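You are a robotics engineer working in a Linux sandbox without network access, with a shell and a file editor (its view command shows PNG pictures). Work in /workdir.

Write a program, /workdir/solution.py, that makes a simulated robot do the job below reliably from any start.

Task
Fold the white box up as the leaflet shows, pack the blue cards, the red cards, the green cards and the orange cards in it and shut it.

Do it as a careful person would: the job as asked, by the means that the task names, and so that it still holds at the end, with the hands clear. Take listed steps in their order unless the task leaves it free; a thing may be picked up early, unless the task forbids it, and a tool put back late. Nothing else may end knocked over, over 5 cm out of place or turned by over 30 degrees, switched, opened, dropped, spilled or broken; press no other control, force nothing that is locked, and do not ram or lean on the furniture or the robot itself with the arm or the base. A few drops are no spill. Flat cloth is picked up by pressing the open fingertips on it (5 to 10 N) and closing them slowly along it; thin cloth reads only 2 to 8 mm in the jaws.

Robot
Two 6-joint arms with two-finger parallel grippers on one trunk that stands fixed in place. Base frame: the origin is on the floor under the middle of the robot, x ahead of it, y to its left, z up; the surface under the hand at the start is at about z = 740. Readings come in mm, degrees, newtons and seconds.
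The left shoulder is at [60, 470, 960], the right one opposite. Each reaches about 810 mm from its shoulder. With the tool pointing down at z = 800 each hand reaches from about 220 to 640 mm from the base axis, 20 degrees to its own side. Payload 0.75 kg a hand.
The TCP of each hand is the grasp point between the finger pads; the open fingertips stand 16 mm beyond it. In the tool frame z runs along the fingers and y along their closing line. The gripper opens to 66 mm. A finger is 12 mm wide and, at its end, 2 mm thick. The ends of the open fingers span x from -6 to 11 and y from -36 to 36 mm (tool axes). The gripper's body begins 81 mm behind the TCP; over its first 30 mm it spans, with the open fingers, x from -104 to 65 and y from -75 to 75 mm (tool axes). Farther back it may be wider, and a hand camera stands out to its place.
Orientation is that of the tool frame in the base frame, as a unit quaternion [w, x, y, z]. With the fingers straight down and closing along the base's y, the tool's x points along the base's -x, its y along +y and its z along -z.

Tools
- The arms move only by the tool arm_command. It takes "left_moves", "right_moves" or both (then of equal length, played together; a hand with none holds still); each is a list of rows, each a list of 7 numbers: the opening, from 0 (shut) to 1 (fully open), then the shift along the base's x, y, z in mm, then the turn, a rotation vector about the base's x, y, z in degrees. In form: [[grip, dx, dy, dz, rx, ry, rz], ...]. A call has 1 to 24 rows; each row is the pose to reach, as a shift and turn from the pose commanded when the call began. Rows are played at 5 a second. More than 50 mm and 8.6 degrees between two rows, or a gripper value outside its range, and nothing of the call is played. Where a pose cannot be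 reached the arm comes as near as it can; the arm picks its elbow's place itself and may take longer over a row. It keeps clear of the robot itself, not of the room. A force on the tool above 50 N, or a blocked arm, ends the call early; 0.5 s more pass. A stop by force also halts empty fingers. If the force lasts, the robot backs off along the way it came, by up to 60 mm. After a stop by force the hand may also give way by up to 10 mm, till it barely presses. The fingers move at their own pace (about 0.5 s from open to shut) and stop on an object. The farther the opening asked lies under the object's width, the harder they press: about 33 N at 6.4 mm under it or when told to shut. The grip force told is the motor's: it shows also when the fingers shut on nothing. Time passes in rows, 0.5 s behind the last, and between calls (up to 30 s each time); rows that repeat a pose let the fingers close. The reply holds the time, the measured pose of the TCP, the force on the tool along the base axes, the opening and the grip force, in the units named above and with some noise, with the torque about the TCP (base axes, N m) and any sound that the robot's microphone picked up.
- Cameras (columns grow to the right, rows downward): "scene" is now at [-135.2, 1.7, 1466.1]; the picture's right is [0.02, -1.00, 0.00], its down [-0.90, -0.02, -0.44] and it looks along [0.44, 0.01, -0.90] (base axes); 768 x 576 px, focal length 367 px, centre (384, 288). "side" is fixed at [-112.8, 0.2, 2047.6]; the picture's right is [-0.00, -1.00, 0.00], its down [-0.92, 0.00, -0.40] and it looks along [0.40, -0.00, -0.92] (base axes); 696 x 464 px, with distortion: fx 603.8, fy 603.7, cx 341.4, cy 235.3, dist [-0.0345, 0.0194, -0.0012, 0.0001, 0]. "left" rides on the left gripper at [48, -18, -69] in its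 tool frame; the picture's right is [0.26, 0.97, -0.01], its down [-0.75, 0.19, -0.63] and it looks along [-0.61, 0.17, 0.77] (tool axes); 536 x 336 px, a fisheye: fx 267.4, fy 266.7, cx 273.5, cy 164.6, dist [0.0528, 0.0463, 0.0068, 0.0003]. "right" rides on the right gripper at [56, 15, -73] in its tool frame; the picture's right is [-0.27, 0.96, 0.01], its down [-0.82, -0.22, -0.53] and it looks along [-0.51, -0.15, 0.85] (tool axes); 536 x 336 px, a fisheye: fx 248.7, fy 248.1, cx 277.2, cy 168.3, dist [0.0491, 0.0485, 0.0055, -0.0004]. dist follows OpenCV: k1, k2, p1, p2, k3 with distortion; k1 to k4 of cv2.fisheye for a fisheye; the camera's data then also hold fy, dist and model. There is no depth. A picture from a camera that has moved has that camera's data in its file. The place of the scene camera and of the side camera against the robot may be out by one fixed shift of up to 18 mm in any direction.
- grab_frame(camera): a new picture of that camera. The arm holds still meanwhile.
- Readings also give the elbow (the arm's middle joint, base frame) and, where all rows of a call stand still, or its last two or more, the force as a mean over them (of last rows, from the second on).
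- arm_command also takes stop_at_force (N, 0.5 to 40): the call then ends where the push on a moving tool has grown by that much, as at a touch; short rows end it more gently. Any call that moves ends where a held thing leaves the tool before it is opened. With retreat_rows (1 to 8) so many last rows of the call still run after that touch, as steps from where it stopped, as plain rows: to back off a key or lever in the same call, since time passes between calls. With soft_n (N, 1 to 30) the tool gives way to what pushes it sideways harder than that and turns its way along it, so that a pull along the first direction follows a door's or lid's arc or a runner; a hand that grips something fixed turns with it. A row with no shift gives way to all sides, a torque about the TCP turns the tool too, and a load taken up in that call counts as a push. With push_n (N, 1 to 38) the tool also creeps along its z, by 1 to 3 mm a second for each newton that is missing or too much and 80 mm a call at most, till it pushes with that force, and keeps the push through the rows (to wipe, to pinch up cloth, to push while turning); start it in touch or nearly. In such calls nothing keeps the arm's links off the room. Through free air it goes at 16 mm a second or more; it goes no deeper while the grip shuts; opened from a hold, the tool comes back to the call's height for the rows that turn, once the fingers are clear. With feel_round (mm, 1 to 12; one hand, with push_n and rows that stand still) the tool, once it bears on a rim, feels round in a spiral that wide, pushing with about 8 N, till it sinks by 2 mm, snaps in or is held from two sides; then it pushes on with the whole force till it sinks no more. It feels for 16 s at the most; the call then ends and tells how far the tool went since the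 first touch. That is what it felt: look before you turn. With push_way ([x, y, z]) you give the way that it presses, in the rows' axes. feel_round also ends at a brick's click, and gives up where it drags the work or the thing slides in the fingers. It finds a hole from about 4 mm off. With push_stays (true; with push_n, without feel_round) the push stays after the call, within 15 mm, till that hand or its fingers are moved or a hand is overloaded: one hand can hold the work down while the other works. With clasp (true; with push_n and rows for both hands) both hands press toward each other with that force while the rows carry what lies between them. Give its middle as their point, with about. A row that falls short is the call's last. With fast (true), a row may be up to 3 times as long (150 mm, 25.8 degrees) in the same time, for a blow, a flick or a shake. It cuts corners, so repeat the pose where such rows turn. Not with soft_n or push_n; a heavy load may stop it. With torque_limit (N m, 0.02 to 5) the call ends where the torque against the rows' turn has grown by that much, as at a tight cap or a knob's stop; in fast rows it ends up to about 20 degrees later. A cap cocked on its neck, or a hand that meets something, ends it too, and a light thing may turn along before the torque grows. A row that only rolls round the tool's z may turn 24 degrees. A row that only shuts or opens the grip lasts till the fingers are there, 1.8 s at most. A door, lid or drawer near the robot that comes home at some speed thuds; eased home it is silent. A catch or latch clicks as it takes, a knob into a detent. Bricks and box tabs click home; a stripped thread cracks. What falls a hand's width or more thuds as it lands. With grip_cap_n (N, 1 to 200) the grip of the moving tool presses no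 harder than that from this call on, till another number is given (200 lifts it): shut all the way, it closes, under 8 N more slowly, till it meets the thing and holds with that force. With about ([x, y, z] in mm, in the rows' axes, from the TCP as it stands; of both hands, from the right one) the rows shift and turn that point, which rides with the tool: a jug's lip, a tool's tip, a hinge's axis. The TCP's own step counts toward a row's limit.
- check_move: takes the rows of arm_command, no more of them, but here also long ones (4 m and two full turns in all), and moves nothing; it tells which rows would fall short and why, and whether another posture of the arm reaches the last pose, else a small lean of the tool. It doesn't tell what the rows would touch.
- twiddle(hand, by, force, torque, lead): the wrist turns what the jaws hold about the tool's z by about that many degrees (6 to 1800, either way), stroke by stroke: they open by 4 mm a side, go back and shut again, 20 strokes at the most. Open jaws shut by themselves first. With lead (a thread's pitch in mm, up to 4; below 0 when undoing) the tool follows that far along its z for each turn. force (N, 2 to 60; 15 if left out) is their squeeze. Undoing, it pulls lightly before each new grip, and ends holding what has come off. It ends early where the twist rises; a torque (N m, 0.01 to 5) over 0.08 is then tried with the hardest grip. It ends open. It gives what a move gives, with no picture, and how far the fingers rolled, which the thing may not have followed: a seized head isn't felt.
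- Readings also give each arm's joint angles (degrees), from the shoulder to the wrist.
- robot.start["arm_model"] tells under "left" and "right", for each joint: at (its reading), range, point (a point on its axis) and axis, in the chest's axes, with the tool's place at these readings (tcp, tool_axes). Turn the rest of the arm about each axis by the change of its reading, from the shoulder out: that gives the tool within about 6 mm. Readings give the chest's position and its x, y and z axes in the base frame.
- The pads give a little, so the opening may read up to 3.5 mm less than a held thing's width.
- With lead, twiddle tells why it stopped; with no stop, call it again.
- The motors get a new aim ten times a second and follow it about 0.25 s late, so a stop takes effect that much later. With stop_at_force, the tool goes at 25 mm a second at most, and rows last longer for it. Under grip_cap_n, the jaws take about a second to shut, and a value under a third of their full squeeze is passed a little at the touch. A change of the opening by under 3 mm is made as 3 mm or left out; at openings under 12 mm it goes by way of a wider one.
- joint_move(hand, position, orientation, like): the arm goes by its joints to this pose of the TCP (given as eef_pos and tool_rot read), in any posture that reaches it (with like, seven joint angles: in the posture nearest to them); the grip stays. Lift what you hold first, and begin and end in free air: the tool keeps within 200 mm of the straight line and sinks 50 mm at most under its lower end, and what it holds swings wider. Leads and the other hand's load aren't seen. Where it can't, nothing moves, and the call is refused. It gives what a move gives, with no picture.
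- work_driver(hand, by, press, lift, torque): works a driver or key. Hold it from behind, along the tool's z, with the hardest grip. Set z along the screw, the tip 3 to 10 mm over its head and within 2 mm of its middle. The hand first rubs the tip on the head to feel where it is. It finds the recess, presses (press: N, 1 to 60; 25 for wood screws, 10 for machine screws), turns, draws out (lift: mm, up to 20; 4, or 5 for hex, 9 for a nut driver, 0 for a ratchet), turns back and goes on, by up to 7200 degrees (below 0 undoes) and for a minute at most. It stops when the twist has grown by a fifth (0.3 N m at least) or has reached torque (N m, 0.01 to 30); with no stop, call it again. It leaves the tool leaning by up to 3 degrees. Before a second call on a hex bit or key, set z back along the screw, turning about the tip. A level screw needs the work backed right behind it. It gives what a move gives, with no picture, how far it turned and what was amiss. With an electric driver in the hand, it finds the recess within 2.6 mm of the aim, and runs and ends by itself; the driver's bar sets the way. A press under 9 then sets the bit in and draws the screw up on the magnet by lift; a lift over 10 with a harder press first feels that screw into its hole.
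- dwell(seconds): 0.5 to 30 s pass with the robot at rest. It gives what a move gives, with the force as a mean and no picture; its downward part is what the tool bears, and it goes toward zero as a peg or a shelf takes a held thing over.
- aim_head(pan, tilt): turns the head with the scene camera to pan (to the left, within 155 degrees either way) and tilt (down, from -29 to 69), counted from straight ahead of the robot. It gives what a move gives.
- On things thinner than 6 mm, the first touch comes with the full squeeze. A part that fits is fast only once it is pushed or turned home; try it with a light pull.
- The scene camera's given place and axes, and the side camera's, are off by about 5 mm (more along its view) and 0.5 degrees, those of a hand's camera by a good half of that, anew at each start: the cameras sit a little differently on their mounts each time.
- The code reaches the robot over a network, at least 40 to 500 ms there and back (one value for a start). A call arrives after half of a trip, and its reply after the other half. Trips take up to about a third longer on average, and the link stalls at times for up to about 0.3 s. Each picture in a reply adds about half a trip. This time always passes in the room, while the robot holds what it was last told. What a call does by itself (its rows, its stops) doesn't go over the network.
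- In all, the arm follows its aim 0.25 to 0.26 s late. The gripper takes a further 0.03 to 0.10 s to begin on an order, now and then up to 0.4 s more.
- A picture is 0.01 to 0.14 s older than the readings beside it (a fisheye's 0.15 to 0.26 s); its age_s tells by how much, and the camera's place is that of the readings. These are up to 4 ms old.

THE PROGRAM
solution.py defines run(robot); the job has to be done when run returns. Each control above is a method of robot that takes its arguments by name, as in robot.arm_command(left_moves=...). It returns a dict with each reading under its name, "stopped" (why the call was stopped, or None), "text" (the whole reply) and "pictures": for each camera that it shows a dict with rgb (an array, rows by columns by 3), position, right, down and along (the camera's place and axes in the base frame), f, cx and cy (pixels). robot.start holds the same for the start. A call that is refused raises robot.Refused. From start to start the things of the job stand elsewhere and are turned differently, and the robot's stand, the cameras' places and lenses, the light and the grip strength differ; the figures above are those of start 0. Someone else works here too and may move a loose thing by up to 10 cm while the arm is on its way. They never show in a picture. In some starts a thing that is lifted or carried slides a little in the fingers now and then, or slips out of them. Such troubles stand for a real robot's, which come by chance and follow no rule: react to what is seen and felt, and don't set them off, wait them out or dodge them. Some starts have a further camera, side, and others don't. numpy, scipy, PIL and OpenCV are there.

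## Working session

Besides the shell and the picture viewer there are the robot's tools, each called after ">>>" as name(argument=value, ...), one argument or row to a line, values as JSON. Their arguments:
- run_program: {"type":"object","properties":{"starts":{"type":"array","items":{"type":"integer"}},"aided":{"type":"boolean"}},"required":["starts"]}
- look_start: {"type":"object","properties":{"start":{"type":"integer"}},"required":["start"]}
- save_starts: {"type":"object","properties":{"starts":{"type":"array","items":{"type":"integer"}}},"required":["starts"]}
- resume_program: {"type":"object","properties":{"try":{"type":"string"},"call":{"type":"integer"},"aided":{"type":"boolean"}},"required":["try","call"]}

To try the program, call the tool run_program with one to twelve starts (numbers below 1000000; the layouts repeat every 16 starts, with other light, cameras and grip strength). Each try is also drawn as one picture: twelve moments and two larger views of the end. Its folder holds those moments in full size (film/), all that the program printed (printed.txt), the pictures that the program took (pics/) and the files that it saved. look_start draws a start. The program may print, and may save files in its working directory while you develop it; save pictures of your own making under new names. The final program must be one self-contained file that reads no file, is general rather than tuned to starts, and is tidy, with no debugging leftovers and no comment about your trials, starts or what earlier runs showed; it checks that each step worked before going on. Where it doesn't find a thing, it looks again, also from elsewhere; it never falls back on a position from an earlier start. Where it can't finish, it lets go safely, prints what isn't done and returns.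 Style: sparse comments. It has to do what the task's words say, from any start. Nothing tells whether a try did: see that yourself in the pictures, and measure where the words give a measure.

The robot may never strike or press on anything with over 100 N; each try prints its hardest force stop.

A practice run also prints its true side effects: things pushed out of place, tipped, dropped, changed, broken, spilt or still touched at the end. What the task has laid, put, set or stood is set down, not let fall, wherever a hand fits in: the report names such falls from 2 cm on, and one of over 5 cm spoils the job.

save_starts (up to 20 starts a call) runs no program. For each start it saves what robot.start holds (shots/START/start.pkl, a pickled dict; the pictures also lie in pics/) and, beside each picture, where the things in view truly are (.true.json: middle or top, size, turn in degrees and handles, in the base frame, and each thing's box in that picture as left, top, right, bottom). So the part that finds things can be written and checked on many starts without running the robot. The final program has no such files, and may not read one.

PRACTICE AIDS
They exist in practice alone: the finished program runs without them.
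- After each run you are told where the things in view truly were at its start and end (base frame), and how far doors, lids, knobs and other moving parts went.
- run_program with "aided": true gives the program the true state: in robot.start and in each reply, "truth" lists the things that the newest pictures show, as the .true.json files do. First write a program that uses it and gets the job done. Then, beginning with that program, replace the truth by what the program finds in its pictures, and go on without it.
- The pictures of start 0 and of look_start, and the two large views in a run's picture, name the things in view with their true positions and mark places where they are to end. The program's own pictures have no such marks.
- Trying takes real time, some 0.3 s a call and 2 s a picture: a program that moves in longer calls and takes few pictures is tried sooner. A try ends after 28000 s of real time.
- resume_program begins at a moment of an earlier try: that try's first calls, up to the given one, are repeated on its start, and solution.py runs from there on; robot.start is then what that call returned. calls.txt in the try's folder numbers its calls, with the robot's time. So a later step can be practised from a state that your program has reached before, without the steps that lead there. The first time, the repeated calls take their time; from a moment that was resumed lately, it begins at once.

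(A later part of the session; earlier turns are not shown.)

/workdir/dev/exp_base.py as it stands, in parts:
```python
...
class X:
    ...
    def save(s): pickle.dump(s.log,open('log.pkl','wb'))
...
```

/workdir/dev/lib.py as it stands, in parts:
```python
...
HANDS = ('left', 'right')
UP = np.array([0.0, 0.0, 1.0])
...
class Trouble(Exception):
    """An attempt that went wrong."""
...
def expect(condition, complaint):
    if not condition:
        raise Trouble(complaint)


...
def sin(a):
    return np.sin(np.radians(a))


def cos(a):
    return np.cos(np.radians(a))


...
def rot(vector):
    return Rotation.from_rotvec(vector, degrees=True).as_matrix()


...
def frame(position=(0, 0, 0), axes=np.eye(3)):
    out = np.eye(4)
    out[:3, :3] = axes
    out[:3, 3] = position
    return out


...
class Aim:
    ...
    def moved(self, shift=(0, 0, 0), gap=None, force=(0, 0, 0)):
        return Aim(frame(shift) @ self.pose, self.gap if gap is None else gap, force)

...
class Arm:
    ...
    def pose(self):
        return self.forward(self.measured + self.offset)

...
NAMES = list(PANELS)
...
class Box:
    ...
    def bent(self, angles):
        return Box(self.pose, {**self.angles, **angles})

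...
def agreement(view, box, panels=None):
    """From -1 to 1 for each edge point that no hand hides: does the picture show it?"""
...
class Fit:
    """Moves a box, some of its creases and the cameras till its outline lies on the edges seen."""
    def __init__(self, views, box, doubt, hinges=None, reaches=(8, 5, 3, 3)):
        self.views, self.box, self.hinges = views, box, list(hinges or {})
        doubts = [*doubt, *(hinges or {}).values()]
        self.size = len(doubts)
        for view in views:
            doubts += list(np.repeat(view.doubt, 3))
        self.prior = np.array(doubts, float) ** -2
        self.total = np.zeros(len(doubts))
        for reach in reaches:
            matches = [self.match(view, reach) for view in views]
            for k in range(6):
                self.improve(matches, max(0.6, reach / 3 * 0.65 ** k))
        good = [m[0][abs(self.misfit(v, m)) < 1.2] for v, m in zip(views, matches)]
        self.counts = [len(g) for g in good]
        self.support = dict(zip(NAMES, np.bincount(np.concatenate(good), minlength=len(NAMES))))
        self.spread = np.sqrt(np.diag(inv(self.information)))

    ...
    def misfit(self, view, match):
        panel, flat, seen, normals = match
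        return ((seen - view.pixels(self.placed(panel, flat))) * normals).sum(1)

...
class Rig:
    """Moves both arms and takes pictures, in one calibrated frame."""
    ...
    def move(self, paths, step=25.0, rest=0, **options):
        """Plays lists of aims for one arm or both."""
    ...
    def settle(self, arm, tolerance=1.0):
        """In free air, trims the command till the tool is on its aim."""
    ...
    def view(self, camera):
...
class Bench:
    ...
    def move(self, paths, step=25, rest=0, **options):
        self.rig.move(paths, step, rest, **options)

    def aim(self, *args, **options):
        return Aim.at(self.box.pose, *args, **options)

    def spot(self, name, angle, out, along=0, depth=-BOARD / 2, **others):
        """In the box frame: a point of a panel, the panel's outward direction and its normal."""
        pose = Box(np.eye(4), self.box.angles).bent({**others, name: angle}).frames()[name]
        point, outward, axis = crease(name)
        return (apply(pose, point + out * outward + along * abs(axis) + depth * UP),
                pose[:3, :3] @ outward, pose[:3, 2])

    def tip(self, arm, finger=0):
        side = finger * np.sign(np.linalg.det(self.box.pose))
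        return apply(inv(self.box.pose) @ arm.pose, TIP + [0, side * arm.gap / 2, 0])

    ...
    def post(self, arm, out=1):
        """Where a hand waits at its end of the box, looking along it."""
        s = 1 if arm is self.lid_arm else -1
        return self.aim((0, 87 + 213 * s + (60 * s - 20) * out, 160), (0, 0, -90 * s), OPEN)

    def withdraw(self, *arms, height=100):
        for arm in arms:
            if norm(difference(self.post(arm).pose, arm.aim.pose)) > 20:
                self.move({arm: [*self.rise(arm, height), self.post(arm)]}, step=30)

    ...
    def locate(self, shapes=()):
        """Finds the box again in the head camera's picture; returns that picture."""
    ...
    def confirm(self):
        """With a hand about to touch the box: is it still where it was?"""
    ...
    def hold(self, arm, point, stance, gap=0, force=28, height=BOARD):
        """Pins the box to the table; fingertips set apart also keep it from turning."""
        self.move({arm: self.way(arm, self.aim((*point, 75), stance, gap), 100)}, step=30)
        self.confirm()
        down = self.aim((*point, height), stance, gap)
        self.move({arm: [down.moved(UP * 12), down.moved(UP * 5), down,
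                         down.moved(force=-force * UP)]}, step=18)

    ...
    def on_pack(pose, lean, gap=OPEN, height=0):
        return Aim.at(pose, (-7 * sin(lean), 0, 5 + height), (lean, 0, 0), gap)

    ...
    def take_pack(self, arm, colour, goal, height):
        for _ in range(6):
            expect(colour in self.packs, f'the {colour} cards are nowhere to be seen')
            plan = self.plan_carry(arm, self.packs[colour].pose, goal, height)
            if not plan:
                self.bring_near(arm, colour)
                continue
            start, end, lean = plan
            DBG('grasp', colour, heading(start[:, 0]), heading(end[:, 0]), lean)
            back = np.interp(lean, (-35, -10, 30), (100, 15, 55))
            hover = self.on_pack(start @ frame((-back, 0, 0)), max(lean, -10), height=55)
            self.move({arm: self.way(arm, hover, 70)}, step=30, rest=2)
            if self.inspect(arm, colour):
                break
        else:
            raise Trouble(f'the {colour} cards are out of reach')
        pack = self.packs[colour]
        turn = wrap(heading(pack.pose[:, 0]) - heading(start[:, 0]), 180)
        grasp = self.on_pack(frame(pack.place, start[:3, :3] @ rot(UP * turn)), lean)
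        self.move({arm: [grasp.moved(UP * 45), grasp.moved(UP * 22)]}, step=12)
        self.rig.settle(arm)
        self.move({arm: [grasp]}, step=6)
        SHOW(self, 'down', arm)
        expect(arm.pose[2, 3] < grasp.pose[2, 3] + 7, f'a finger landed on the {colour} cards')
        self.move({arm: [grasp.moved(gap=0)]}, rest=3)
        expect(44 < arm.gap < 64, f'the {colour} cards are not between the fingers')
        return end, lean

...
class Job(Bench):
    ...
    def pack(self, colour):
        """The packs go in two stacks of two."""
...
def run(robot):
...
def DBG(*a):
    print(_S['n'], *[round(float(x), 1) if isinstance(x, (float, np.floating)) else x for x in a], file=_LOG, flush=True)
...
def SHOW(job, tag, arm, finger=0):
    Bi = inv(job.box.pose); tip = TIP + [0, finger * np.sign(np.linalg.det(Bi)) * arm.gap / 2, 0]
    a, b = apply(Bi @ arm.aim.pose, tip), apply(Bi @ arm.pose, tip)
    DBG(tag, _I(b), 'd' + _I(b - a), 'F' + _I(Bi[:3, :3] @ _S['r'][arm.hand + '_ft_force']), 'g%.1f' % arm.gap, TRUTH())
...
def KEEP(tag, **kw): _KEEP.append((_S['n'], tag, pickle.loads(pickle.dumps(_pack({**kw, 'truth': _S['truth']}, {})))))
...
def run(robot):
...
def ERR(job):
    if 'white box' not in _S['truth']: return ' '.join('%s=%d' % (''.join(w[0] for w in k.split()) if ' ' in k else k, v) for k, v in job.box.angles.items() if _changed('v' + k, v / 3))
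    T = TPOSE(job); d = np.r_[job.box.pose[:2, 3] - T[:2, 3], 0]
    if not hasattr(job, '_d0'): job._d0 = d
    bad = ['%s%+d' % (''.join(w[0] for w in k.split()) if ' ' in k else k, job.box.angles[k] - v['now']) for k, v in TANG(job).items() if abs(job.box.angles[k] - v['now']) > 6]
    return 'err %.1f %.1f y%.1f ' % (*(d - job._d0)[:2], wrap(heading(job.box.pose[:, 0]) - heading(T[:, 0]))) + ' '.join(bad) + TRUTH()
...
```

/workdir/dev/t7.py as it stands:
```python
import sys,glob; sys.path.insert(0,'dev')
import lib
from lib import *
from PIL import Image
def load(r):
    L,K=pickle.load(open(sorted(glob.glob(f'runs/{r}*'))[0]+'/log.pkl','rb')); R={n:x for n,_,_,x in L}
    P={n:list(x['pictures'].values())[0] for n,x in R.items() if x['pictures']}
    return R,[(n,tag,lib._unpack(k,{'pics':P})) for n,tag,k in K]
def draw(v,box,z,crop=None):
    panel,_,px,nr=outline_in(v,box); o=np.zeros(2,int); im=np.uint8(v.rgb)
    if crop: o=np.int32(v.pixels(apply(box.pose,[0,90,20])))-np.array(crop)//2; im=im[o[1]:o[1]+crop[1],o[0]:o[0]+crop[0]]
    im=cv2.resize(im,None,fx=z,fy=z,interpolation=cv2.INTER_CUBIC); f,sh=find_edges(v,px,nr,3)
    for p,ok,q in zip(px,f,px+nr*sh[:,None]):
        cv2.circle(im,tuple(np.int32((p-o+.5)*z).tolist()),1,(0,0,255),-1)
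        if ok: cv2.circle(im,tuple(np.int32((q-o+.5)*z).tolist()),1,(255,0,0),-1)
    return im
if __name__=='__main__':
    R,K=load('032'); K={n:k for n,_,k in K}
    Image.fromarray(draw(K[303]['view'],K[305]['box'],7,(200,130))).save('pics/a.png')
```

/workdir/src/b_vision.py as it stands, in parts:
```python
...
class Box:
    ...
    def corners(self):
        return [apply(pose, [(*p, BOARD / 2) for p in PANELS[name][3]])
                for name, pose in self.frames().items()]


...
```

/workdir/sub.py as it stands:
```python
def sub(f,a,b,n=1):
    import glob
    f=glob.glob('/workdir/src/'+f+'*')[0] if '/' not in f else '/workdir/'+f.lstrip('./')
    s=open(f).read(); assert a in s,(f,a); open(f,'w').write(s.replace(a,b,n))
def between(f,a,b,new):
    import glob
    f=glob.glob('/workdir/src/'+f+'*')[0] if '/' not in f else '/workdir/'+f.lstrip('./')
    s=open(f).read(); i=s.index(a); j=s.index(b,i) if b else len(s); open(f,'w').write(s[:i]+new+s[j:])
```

View /workdir/pics/a.png

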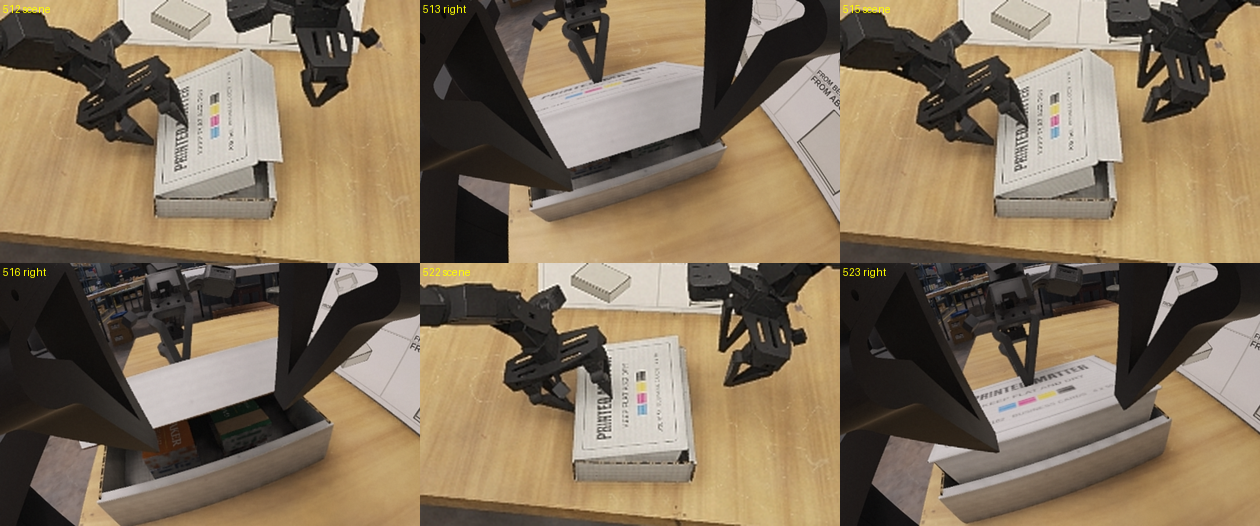

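>>> resume_program(
  try="060_start15",
  call=501,
  aided=true,
)

```text
start 15: the program ran to its end; ended at 1016 s after 27 calls; force stops 0; side effects: cardbox lid is still touched; picture: runs/062_start15/film.png
truly, at the start (base frame, mm): white box middle [443.0, -23.0, 744.0], turned 11.0 degrees; blue cards middle [389.0, 352.0, 752.0], turned 121.0 degrees; white box inside top [442.0, -22.0, 746.0], turned 11.0 degrees; red cards middle [663.0, -284.0, 752.0], turned -17.0 degrees; green cards middle [408.0, -383.0, 752.0], turned -88.0 degrees; orange cards middle [526.0, 308.0, 752.0], turned 2.0 degrees; white box left front ear middle [334.0, -153.0, 744.0], turned to -0.0 degrees (shut 90.0, open 0.0); white box wall top middle [468.0, -155.0, 744.0], turned to -0.0 degrees (shut 90.0, open 0.0); white box inner wall middle [473.0, -182.0, 744.0], turned to -0.0 degrees (shut 90.0, open 0.0); white box front wall middle [462.0, -128.0, 744.0], turned to -0.0 degrees (shut 90.0, open 0.0); white box left side middle [314.0, -48.0, 744.0], turned to 0.0 degrees (shut 90.0, open 0.0); white box left back ear middle [294.0, 56.0, 744.0], turned to 0.0 degrees (shut 90.0, open 0.0); white box left lid wing middle [285.0, 161.0, 744.0], turned to 0.0 degrees (shut 90.0, open 0.0); white box right front ear middle [591.0, -104.0, 744.0], turned to -0.0 degrees (shut 90.0, open 0.0); white box back wall middle [423.0, 81.0, 744.0], turned to -0.0 degrees (shut 90.0, open 0.0); white box lid middle [404.0, 180.0, 744.0], turned to 0.0 degrees (shut 90.0, open 0.0)
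truly, at the end (base frame, mm): white box middle [403.0, -30.0, 744.0], turned 0.0 degrees; blue cards middle [358.0, -24.0, 755.0], turned 89.0 degrees; white box inside top [403.0, -28.0, 746.0], turned 0.0 degrees; red cards middle [441.0, -33.0, 755.0], turned 90.0 degrees; green cards middle [440.0, -32.0, 772.0], turned 89.0 degrees; orange cards middle [358.0, -27.0, 772.0], turned -91.0 degrees; white box lid flap middle [402.0, -110.0, 847.0], turned to -3.3 degrees (shut 90.0, open 0.0); white box wall top middle [402.0, -109.0, 793.0], turned to 90.9 degrees (shut 90.0, open 0.0); white box lid middle [403.0, -18.0, 817.0], turned to 76.7 degrees (shut 90.0, open 0.0); white box back wall middle [403.0, 53.0, 769.0], turned to 85.7 degrees (shut 90.0, open 0.0); white box inner wall middle [402.0, -105.0, 769.0], turned to 88.3 degrees (shut 90.0, open 0.0); white box front wall middle [402.0, -112.0, 769.0], turned to 89.4 degrees (shut 90.0, open 0.0); white box left back ear middle [324.0, 49.0, 769.0], turned to 89.3 degrees (shut 90.0, open 0.0); white box right back ear middle [482.0, 48.0, 769.0], turned to 89.3 degrees (shut 90.0, open 0.0); white box left front ear middle [325.0, -108.0, 769.0], turned to 89.6 degrees (shut 90.0, open 0.0); white box right front ear middle [480.0, -109.0, 769.0], turned to 89.6 degrees (shut 90.0, open 0.0)
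truly, parts that move: white box left front ear turns from 90 (shut) to 0 (open) degrees: -0 at the start, -6.6 to 172 on the way, 89.6 at the end; white box wall top turns from 90 (shut) to 0 (open) degrees: -0 at the start, -0 to 157.5 on the way, 90.9 at the end; white box inner wall turns from 90 (shut) to 0 (open) degrees: -0 at the start, -0 to 114.1 on the way, 88.3 at the end; white box front wall turns from 90 (shut) to 0 (open) degrees: -0 at the start, -0 to 91.6 on the way, 89.4 at the end; white box left side turns from 90 (shut) to 0 (open) degrees: 0 at the start, -0.1 to 137.8 on the way, 89.2 at the end; white box left back ear turns from 90 (shut) to 0 (open) degrees: 0 at the start, -18.8 to 172 on the way, 89.3 at the end; white box left lid wing turns from 90 (shut) to 0 (open) degrees: 0 at the start, -0.1 to 172 on the way, 90.3 at the end; white box right front ear turns from 90 (shut) to 0 (open) degrees: -0 at the start, -0.6 to 172 on the way, 89.6 at the end
```

```bash
cd /workdir && ./lg; sed -i 's/shut(job, 6, False)/shut(job, -5, False)/' dev/e26.py; ./build e26 060_start7:lifting
```

```text
## runs/062_start15 06:30
507 ajar (1 32 80) d(1 -1 3) F(-4 6 4) g64.6 | (404 -27 744 0 0) back=91 front=90 inner=92 Lbe=91 Lfe=90 Lwing=90 Lside=89 lid=59 flap=61 Rbe=92 Rfe=90 Rwing=90 Rside=89 top=88
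513 seen 90.5 59.3 61.0 off 6
515 tuck (1 -73 76) d(1 -1 1) F(-4 -7 1) g59.8 | flap=100
516 carried (1 -72 56) d(1 0 0) F(1 -2 0) g60.0 | (405 -32 744 0 0) lid=66 flap=113
517 in (2 23 75) d(2 -5 12) F(-6 10 12) g64.6 | 
518 free (0 23 66) d(0 -4 3) F(2 0 4) g64.8 | back=87 lid=80 flap=49
524 shut (0 -54 59) d(0 0 3) F(-1 -2 9) g59.8 | (404 -30 744 0 0) Lbe=89 lid=91 flap=12 Rbe=89
525 shut (0 -54 58) d(0 0 2) F(0 -1 8) g59.8 | flap=3
526 shut (0 -54 57) d(0 0 1) F(0 -1 13) g59.8 | inner=89 flap=-1 top=90
527 shut (0 -55 55) d(0 0 -1) F(4 2 13) g59.8 | lid=92 flap=-25
528 end | lid=77 flap=-3
resume runs/060_start7 call 554
```

>>> resume_program(
  try="060_start7",
  call=554,
  aided=true,
)

```text
start 7: the program ran to its end; ended at 1100 s after 25 calls; force stops 0; side effects: none; picture: runs/063_start7/film.png
truly, at the start (base frame, mm): white box middle [490.0, -18.0, 747.0], turned -3.0 degrees; blue cards middle [533.0, 363.0, 755.0], turned 51.0 degrees; white box inside top [490.0, -16.0, 748.0], turned -3.0 degrees; red cards middle [523.0, -344.0, 755.0], turned -115.0 degrees; green cards middle [405.0, 371.0, 755.0], turned -165.0 degrees; orange cards middle [331.0, -349.0, 755.0], turned 101.0 degrees; white box left lid wing middle [380.0, 198.0, 747.0], turned to 0.0 degrees (shut 90.0, open 0.0); white box left back ear middle [364.0, 94.0, 747.0], turned to 0.0 degrees (shut 90.0, open 0.0); white box lid middle [500.0, 189.0, 747.0], turned to 0.0 degrees (shut 90.0, open 0.0); white box back wall middle [495.0, 88.0, 747.0], turned to -0.0 degrees (shut 90.0, open 0.0); white box lid flap middle [505.0, 286.0, 747.0], turned to 0.0 degrees (shut 90.0, open 0.0); white box left side middle [359.0, -11.0, 747.0], turned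 to 0.0 degrees (shut 90.0, open 0.0); white box left front ear middle [354.0, -119.0, 747.0], turned to -0.0 degrees (shut 90.0, open 0.0); white box right lid wing middle [621.0, 186.0, 747.0], turned to 0.0 degrees (shut 90.0, open 0.0); white box right back ear middle [626.0, 81.0, 747.0], turned to 0.0 degrees (shut 90.0, open 0.0); white box front wall middle [485.0, -124.0, 747.0], turned to -0.0 degrees (shut 90.0, open 0.0)
truly, at the end (base frame, mm): white box middle [410.0, -26.0, 747.0], turned 0.0 degrees; blue cards middle [370.0, -17.0, 758.0], turned -91.0 degrees; white box inside top [410.0, -24.0, 748.0], turned 0.0 degrees; red cards middle [450.0, -23.0, 758.0], turned -91.0 degrees; green cards middle [450.0, -22.0, 776.0], turned -90.0 degrees; orange cards middle [369.0, -25.0, 776.0], turned -91.0 degrees; white box wall top middle [411.0, -104.0, 796.0], turned to 88.8 degrees (shut 90.0, open 0.0); white box back wall middle [410.0, 57.0, 772.0], turned to 87.5 degrees (shut 90.0, open 0.0); white box lid flap middle [411.0, -96.0, 773.0], turned to 86.2 degrees (shut 90.0, open 0.0); white box inner wall middle [411.0, -101.0, 772.0], turned to 90.4 degrees (shut 90.0, open 0.0); white box front wall middle [411.0, -108.0, 772.0], turned to 89.4 degrees (shut 90.0, open 0.0); white box lid middle [410.0, -19.0, 795.0], turned to 93.4 degrees (shut 90.0, open 0.0); white box right back ear middle [489.0, 53.0, 772.0], turned to 89.5 degrees (shut 90.0, open 0.0); white box left back ear middle [331.0, 52.0, 771.0], turned to 89.4 degrees (shut 90.0, open 0.0); white box left front ear middle [333.0, -104.0, 771.0], turned to 89.6 degrees (shut 90.0, open 0.0); white box right front ear middle [488.0, -104.0, 772.0], turned to 89.6 degrees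 (shut 90.0, open 0.0)
truly, parts that move: white box left lid wing turns from 90 (shut) to 0 (open) degrees: 0 at the start, 0 to 172 on the way, 90.2 at the end; white box left back ear turns from 90 (shut) to 0 (open) degrees: 0 at the start, -11.4 to 172 on the way, 89.4 at the end; white box lid turns from 90 (shut) to 0 (open) degrees: 0 at the start, -0.6 to 93.4 on the way, 93.4 at the end; white box back wall turns from 90 (shut) to 0 (open) degrees: -0 at the start, -0.9 to 90.6 on the way, 87.5 at the end; white box lid flap turns from 90 (shut) to 0 (open) degrees: 0 at the start, 0 to 125.1 on the way, 86.2 at the end; white box left side turns from 90 (shut) to 0 (open) degrees: 0 at the start, 0 to 137.4 on the way, 90.1 at the end; white box left front ear turns from 90 (shut) to 0 (open) degrees: -0 at the start, -5.1 to 172 on the way, 89.6 at the end; white box right lid wing turns from 90 (shut) to 0 (open) degrees: 0 at the start, 0 to 172 on the way, 88.7 at the end
```

```bash
cd /workdir && ./lg
```

```text
## runs/063_start7 06:48
561 ajar (1 34 80) d(1 1 3) F(-5 5 5) g64.1 | (413 -29 747 0 0) back=91 front=90 inner=90 Lbe=91 Lfe=90 Lwing=90 Lside=90 lid=58 flap=62 Rbe=91 Rfe=90 Rwing=89 Rside=89 top=89
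567 seen 90.5 59.1 62.4 off -5
569 tuck (4 -65 106) d(4 -1 2) F(-6 -8 2) g60.0 | (413 -26 747 0 0) lid=62 flap=96
570 carried (2 -72 57) d(2 1 1) F(1 -2 2) g60.0 | lid=75 flap=105
571 in (2 27 67) d(2 -1 4) F(-5 10 7) g64.1 | 
572 free (1 28 62) d(1 0 0) F(-3 4 3) g64.1 | back=89 lid=82 flap=94
578 shut (-1 -55 54) d(-1 -1 -2) F(1 0 4) g60.0 | (411 -25 747 0 0) back=87 Lbe=89 lid=93 flap=86 Rbe=89
579 end | 
```

```bash
cd /workdir; cat > dev/t40.py <<'E'
import sys,time; sys.path.insert(0,'dev')
from t7 import *
AJ=[{'back':b,'lid':t-b,'flap':f} for b in (85,90) for t in range(142,177) for f in (20,45,60,75,95)]
ims=[]
for r in sys.argv[1:]:
    R,K=load(r); P=[k for n,t,k in K if t=='pic']
    for i in (2,4):
        views=[P[i]['view'],P[i+1]['view']]; box=P[i]['box']; T=[P[i]['truth']['white box '+n]['now'] for n in('back wall','lid','lid flap')]
        t0=time.process_time()
        doubt=(3,3,.01,.01,.01,1)
        box=Fit(views,box.bent({'back':90,'lid':59 if i==2 else 80,'flap':60 if i==2 else 95}),doubt,reaches=(5,3,2)).box
        S=[sum((agreement(v,box.bent(s))+.4).sum() for v in views) for s in AJ]
        o=np.argsort(S)[::-1]; b=box.bent(AJ[o[0]])
        b=Fit(views,b,doubt,{n:4 for n in AJ[0]},(5,3,2)).box
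        print(r,T,[round(b.angles[n],1) for n in AJ[0]],[(*AJ[k].values(),int(S[k])) for k in o[:3]],{f:int(max(s for s,a in zip(S,AJ) if a['flap']==f)) for f in (20,45,60,75,95)},round(time.process_time()-t0,1))
        ims.append(draw(views[1],b,1)[::-1,::-1])
Image.fromarray(np.vstack([np.hstack(ims[i:i+2]) for i in range(0,len(ims),2)])).save('pics/a.png')
E
python3 dev/t40.py 061 062 063 | sed 's/np.float64//g'
```

```text
061 [90.5, 57.8, 62.2] [(91.2), (57.3), (62.9)] [(90, 59, 60, 309), (90, 58, 60, 263), (90, 60, 60, 259)] {20: 190, 45: 251, 60: 309, 75: 221, 95: 199} 7.3
061 [89.9, 78.9, 96.1] [(90.6), (78.8), (79.7)] [(90, 80, 75, 393), (90, 81, 75, 380), (90, 82, 75, 361)] {20: 242, 45: 236, 60: 264, 75: 393, 95: 337} 7.2
062 [90.5, 59.3, 61.0] [(90.8), (59.1), (61.4)] [(90, 59, 60, 306), (85, 65, 60, 279), (85, 65, 45, 273)] {20: 236, 45: 273, 60: 306, 75: 227, 95: 186} 7.1
062 [86.9, 79.7, 49.0] [(87.7), (79.6), (48.9)] [(90, 77, 45, 355), (90, 79, 45, 352), (90, 80, 45, 351)] {20: 293, 45: 355, 60: 341, 75: 257, 95: 247} 6.9
063 [90.5, 59.1, 62.4] [(91.7), (58.1), (62.7)] [(90, 59, 60, 265), (90, 58, 60, 233), (90, 60, 60, 224)] {20: 160, 45: 211, 60: 265, 75: 181, 95: 137} 7.1
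063 [89.0, 82.1, 94.4] [(89.2), (81.8), (75.7)] [(90, 82, 75, 315), (90, 81, 75, 311), (90, 80, 75, 303)] {20: 188, 45: 197, 60: 238, 75: 315, 95: 282} 7.4
```

View /workdir/pics/a.png

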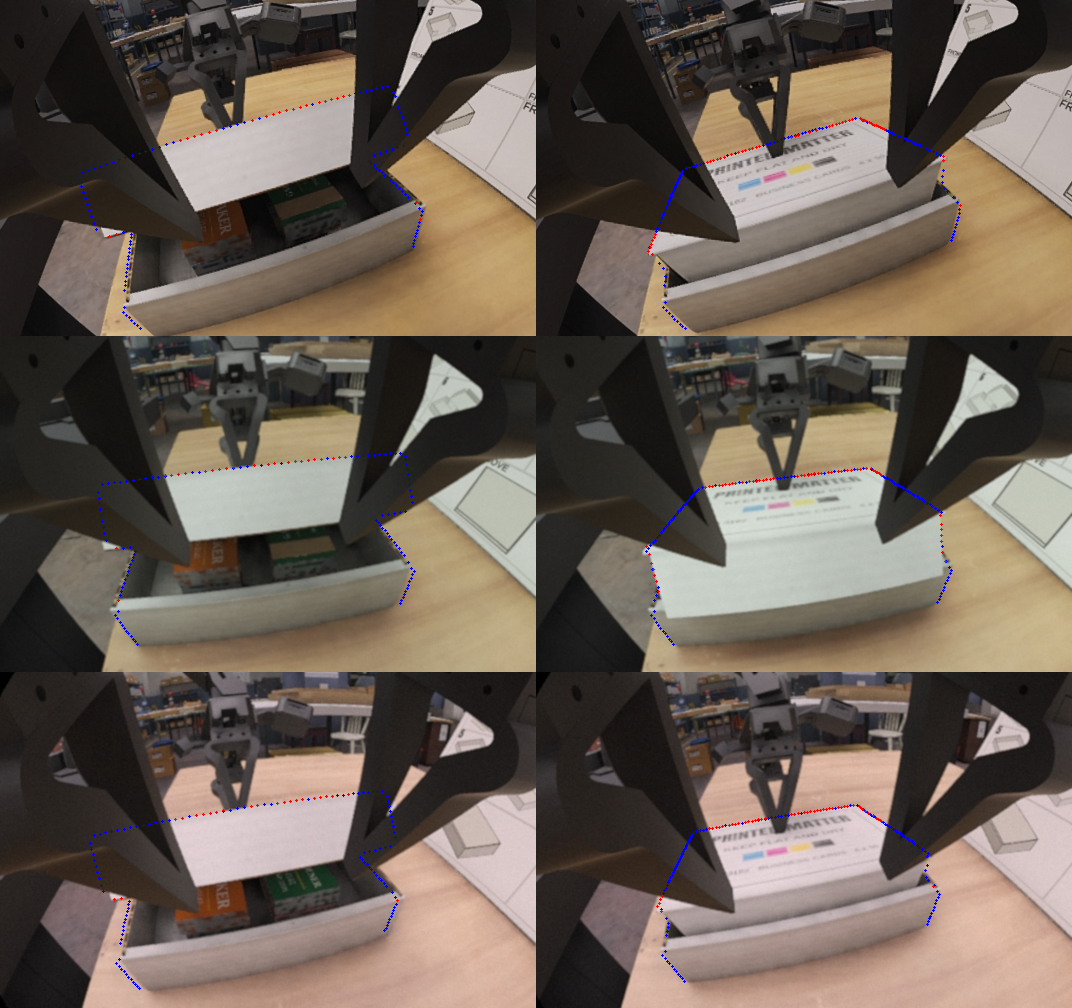

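```bash
cd /workdir && python3 - <<'E'
from sub import *
between('d_',"    def look(self","    def hold(self",'''    def measure(self, views, *choices):
        """Fits the box and its creases; each choice lists the shapes that a part may have."""
        KEEP('look', views=views, box=self.box, choices=choices)
        doubt = (3, 3, 0.01, 0.01, 0.01, 1)
        self.box = Fit(views, self.box, doubt, reaches=(5, 3, 2)).box
        for shapes in choices:
            self.box = max(map(self.box.bent, shapes), key=lambda box: sum(
                (agreement(view, box) + 0.4).sum() for view in views))
            hinges = {name: 4 for name in shapes[0] if name != 'top'}
            self.box = Fit(views, self.box, doubt, hinges, (5, 3, 2)).box
        DBG('look', [int(100 * agreement(view, self.box).mean()) for view in views], ERR(self))
        expect(agreement(views[0], self.box).mean() > 0.1, 'the box does not look as it should')

    def look(self, *choices):
        """Measures the box from above and from both ends, with the hands clear."""
        arms = self.front_arm, self.lid_arm
        self.withdraw(*arms)
        views = [self.locate(*choices[:1])]
        self.move({arm: [self.post(arm, 0)] for arm in arms}, step=30, rest=2)
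        views += map(self.rig.view, HANDS)
        self.move({arm: [self.post(arm)] for arm in arms}, step=30)
        self.measure(views, *choices)

''')
between('e_',"    def shut(self","def run(robot)",'''    def behind(self, back, lid, force=(0, 0, 0), off=0):
        """One fingertip on the lid's outside; once that leans in, the other backs the box."""
        if back + lid < 89:
            edge = self.spot('lid', lid, 153, back=back)[0]
            return self.aim(edge + [0, off - 4, -22], (0, 40, 0), np.clip(edge[2] - 80, 0, 64), -1)
        point = self.spot('lid', lid, 55, depth=-3 - off, back=back)[0]
        lean = np.degrees(np.arccos(max(cos(40), (83.5 - point[1]) / 64)))
        return self.aim(point, (0, lean, 0), 64, -1, force)

    def before(self, v, z, lean, force=(0, 0, 0)):
        """Both fingertips side by side, coming from the front with their leading corners."""
        return self.aim((0, v - 5 * cos(lean), z - 10 * sin(lean)), (0, -lean, 90), 60, force=force)

    def shut(self):
        """Pushes the lid over and tucks its flap in; the hands take turns at backing the box."""
        arm, helper = self.lid_arm, self.front_arm
        back, lid = self.box.angles['back'], self.box.angles['lid']
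        self.move({arm: [self.behind(back, lid, off=45).moved(70 * UP)],
                   helper: [self.before(-125, 130, 45), self.before(-115, 75, 45)]}, step=30)
        self.confirm()
        if back + lid < 166:
            self.push_over(arm, helper, back, min(lid, 58))
            self.tuck(arm, helper)
        self.move({helper: [self.before(-50, 105, 35)]})
        self.move({helper: [self.before(-50, 72, 35, -2 * UP)]}, step=6)
        self.move({arm: [self.behind(90, 64, off=40)]}, step=10)
        for force in (3, 6, 10):
            self.move({helper: [self.before(-50, 58, 35, -force * UP)]}, step=3, rest=1)
            SHOW(self, 'shut', helper)
            if not 55 < self.tip(helper)[2] < 62:
                break
        self.move({helper: [self.before(-50, z, 35) for z in (60, 75, 100)]}, step=6)
        self.box.angles.update(self.LIDS[-1])

    def push_over(self, arm, helper, back, lid):
        behind = self.behind
        self.move({arm: [behind(back, lid, off=45)], helper: [self.before(-95, 42, 45)]})
        self.move({helper: [self.before(-84, 42, 45)]}, step=4)
        self.move({arm: [behind(a, lid) for a in (*np.arange(back, 85, 10), 88, 90)]}, step=12)
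        self.move({arm: [behind(90, a, (0, -2.5 * cos(a), -2.5 * sin(a)))
                         for a in np.linspace(lid, 64, 7)]}, step=5)
        SHOW(self, 'ajar', arm, -1)
        self.move({helper: [self.before(-125, 50, 45), self.before(-130, 100, 25)]})
        self.box.angles.update(back=90, lid=59, flap=60)

    def tuck(self, arm, helper):
        """Bends the flap down and takes it in behind the front wall; the lid comes along."""
        def glance(lids, flaps):
            self.move({helper: [self.before(-115, 125, 20)]}, rest=2)
            self.measure([self.rig.view('scene'), self.rig.view(helper.hand)],
                         [{'back': 90 - slack, 'lid': lid + slack, 'flap': flap}
                          for slack, lid, flap in product((0, 5), lids, flaps)])
            return map(self.box.angles.get, ('back', 'lid', 'flap'))

        def on_flap(lid, flap, force):
            _, v, z = self.spot('flap', flap, 32, 0, -3, lid=lid)[0]
            return self.before(v, max(58, z), 20, (0, force, 0))

        back, lid, flap = glance(range(52, 69), (30, 45, 60))
        self.move({helper: [on_flap(lid, flap - 25, 0)]})
        self.move({helper: [on_flap(lid, a, 0.7 * k) for k, a in enumerate(np.linspace(flap, 104, 6))],
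                   arm: [self.behind(90, 64, (0, -1 - 0.6 * k, -2.3)) for k in range(6)]}, rest=1)
        SHOW(self, 'tuck', helper)
        self.move({helper: [on_flap(a, 108, 3.5) for a in np.linspace(lid, 166 - back, 6)],
                   arm: [*(self.behind(90, a, (0, -4, -3)) for a in np.linspace(65, 79, 6)),
                         self.behind(90, 82, (0, -4, -4))]}, rest=2)
        SHOW(self, 'in', helper)
        self.move({helper: [self.before(-80, 60, 20), self.before(-95, 70, 20)],
                   arm: [self.behind(90, 82, -4 * UP)]}, step=8)
        self.box.angles.update(back=90, lid=80, flap=95)
        back, lid, flap = glance(range(72, 88), (45, 60, 95))
        expect(back + lid > 166.5 and flap > 72, 'the flap did not go in')

    def is_shut(self):
        self.look(self.LIDS)
        return self.box.angles['back'] + self.box.angles['lid'] > 177


''')
E
./build all; ./dry; MIRROR=-1 ./dry | tail -4; ./smoke 3 | tail -5; grep -n "panels" src/*.py | grep -v "^src/b_vision.py:[0-9]\{1,2\}:"; grep -n "support" src/*.py; sed -n '/^48[0-9]/p' runs/060_start7/log.txt | cut -c1-140
```

```text
39 ['l', 'r'] nearside fold_flap:16>pry:15 {'hands': 14}
40 ['r'] nearside fold_flap:16>pry:22 {'hands': 9}
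41 ['r'] nearside fold_flap:16>pry:22 {'hands': 12}
42 ['r'] nearside fold_flap:16>pry:22 {'hands': 15}
162 ['l', 'r'] locking lock_front:6>flatten:9>work_against:8 {'hands': 17}
163 ['r'] locking lock_front:6>flatten:14 {'hands': 17}
229 ['r'] nearwing fold_flap:14>hold:5 {'lim': 7}
231 ['l', 'r'] nearwing fold_flap:16>pry:15 {'lim': 7, 'hands': 17}
232 ['l'] nearwing fold_flap:16>pry:22 {'hands': 13}
233 ['l'] nearwing fold_flap:16>pry:22 {'hands': 12}
234 ['l'] nearwing fold_flap:16>pry:22 {'hands': 12}
235 ['l', 'r'] nearwing fold_flap:16>pry:35 {'lim': 7}
240 ['r'] nearwing fold_flap:24>withdraw:3 {'lim': 7}
shutting the lid: 'pictures'
DONE
dry ok: 333 moves, 874 s
250 ['l'] nearwing fold_flap:24>withdraw:3 {'lim': 7}
shutting the lid: 'pictures'
DONE
dry ok: 344 moves, 896 s
packing the red cards: refused: a place is out of reach of the left arm
packing the orange cards: the orange cards are out of reach
DONE
NE

src/b_vision.py:224:def agreement(view, box, panels=None):
src/b_vision.py:234:    return np.r_[0, marks[clear if panels is None else clear & panels[panel]]]
src/b_vision.py:254:        self.support = dict(zip(NAMES, np.bincount(np.concatenate(good), minlength=len(NAMES))))
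480 colour -140 12
480 lies b(-1 -7 0 0) s0.0
480 == CKPT blue t=921 | 
482 packs o(0 2 0 -1) s1.8 r(0 6 4 -1) s1.8 g(0 -2 0 -1) s1.5
482 grasp red 5.0 -90.1 10
484 inspect 196 r(0 0 0 -2) s1.5
487 down (106 -345 17) d(3 -1 11) F(-6 -1 19) g66.0 | 
487 TROUBLE packing the red cards a finger landed on the red cards | 
```

```bash
cd /workdir && python3 - <<'E'
from sub import *
between('d_',"        grasp = self.on_pack(frame(pack.place","        self.move({arm: [grasp.moved(gap=0)]}, rest=3)",'''        pose = frame(pack.place, start[:3, :3] @ rot(UP * turn))
        self.move({arm: [self.on_pack(pose, lean, height=45)]}, step=12)
        for aside in (0, 2.5, -2.5):
            grasp = self.on_pack(pose @ frame((0, aside, 0)), lean)
            self.move({arm: [grasp.moved(UP * 22)]}, step=12)
            self.rig.settle(arm)
            self.move({arm: [grasp]}, step=6)
            SHOW(self, 'down', arm)
            if arm.pose[2, 3] < grasp.pose[2, 3] + 7:
                break
        else:
            raise Trouble(f'a finger landed on the {colour} cards')
''')
sub('b_v',"def agreement(view, box, panels=None):","def agreement(view, box):")
sub('b_v',"marks[clear if panels is None else clear & panels[panel]]","marks[clear]")
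sub('b_v',"""        good = [m[0][abs(self.misfit(v, m)) < 1.2] for v, m in zip(views, matches)]
        self.counts = [len(g) for g in good]
        self.support = dict(zip(NAMES, np.bincount(np.concatenate(good), minlength=len(NAMES))))
""","""        self.counts = [(abs(self.misfit(v, m)) < 1.2).sum() for v, m in zip(views, matches)]
""")
sub('./dry',"Job.look=look;","Job.look=look; Job.measure=Rig.view=lambda *a:None;")
E
./build all; ./dry | tail -4; ./smoke 3 | tail -3
```

```text
237 ['l', 'r'] nearwing fold_flap:16>pry:35 {'lim': 7}
242 ['r'] nearwing fold_flap:24>withdraw:3 {'lim': 7}
DONE
dry ok: 349 moves, 898 s
DONE
NE
```

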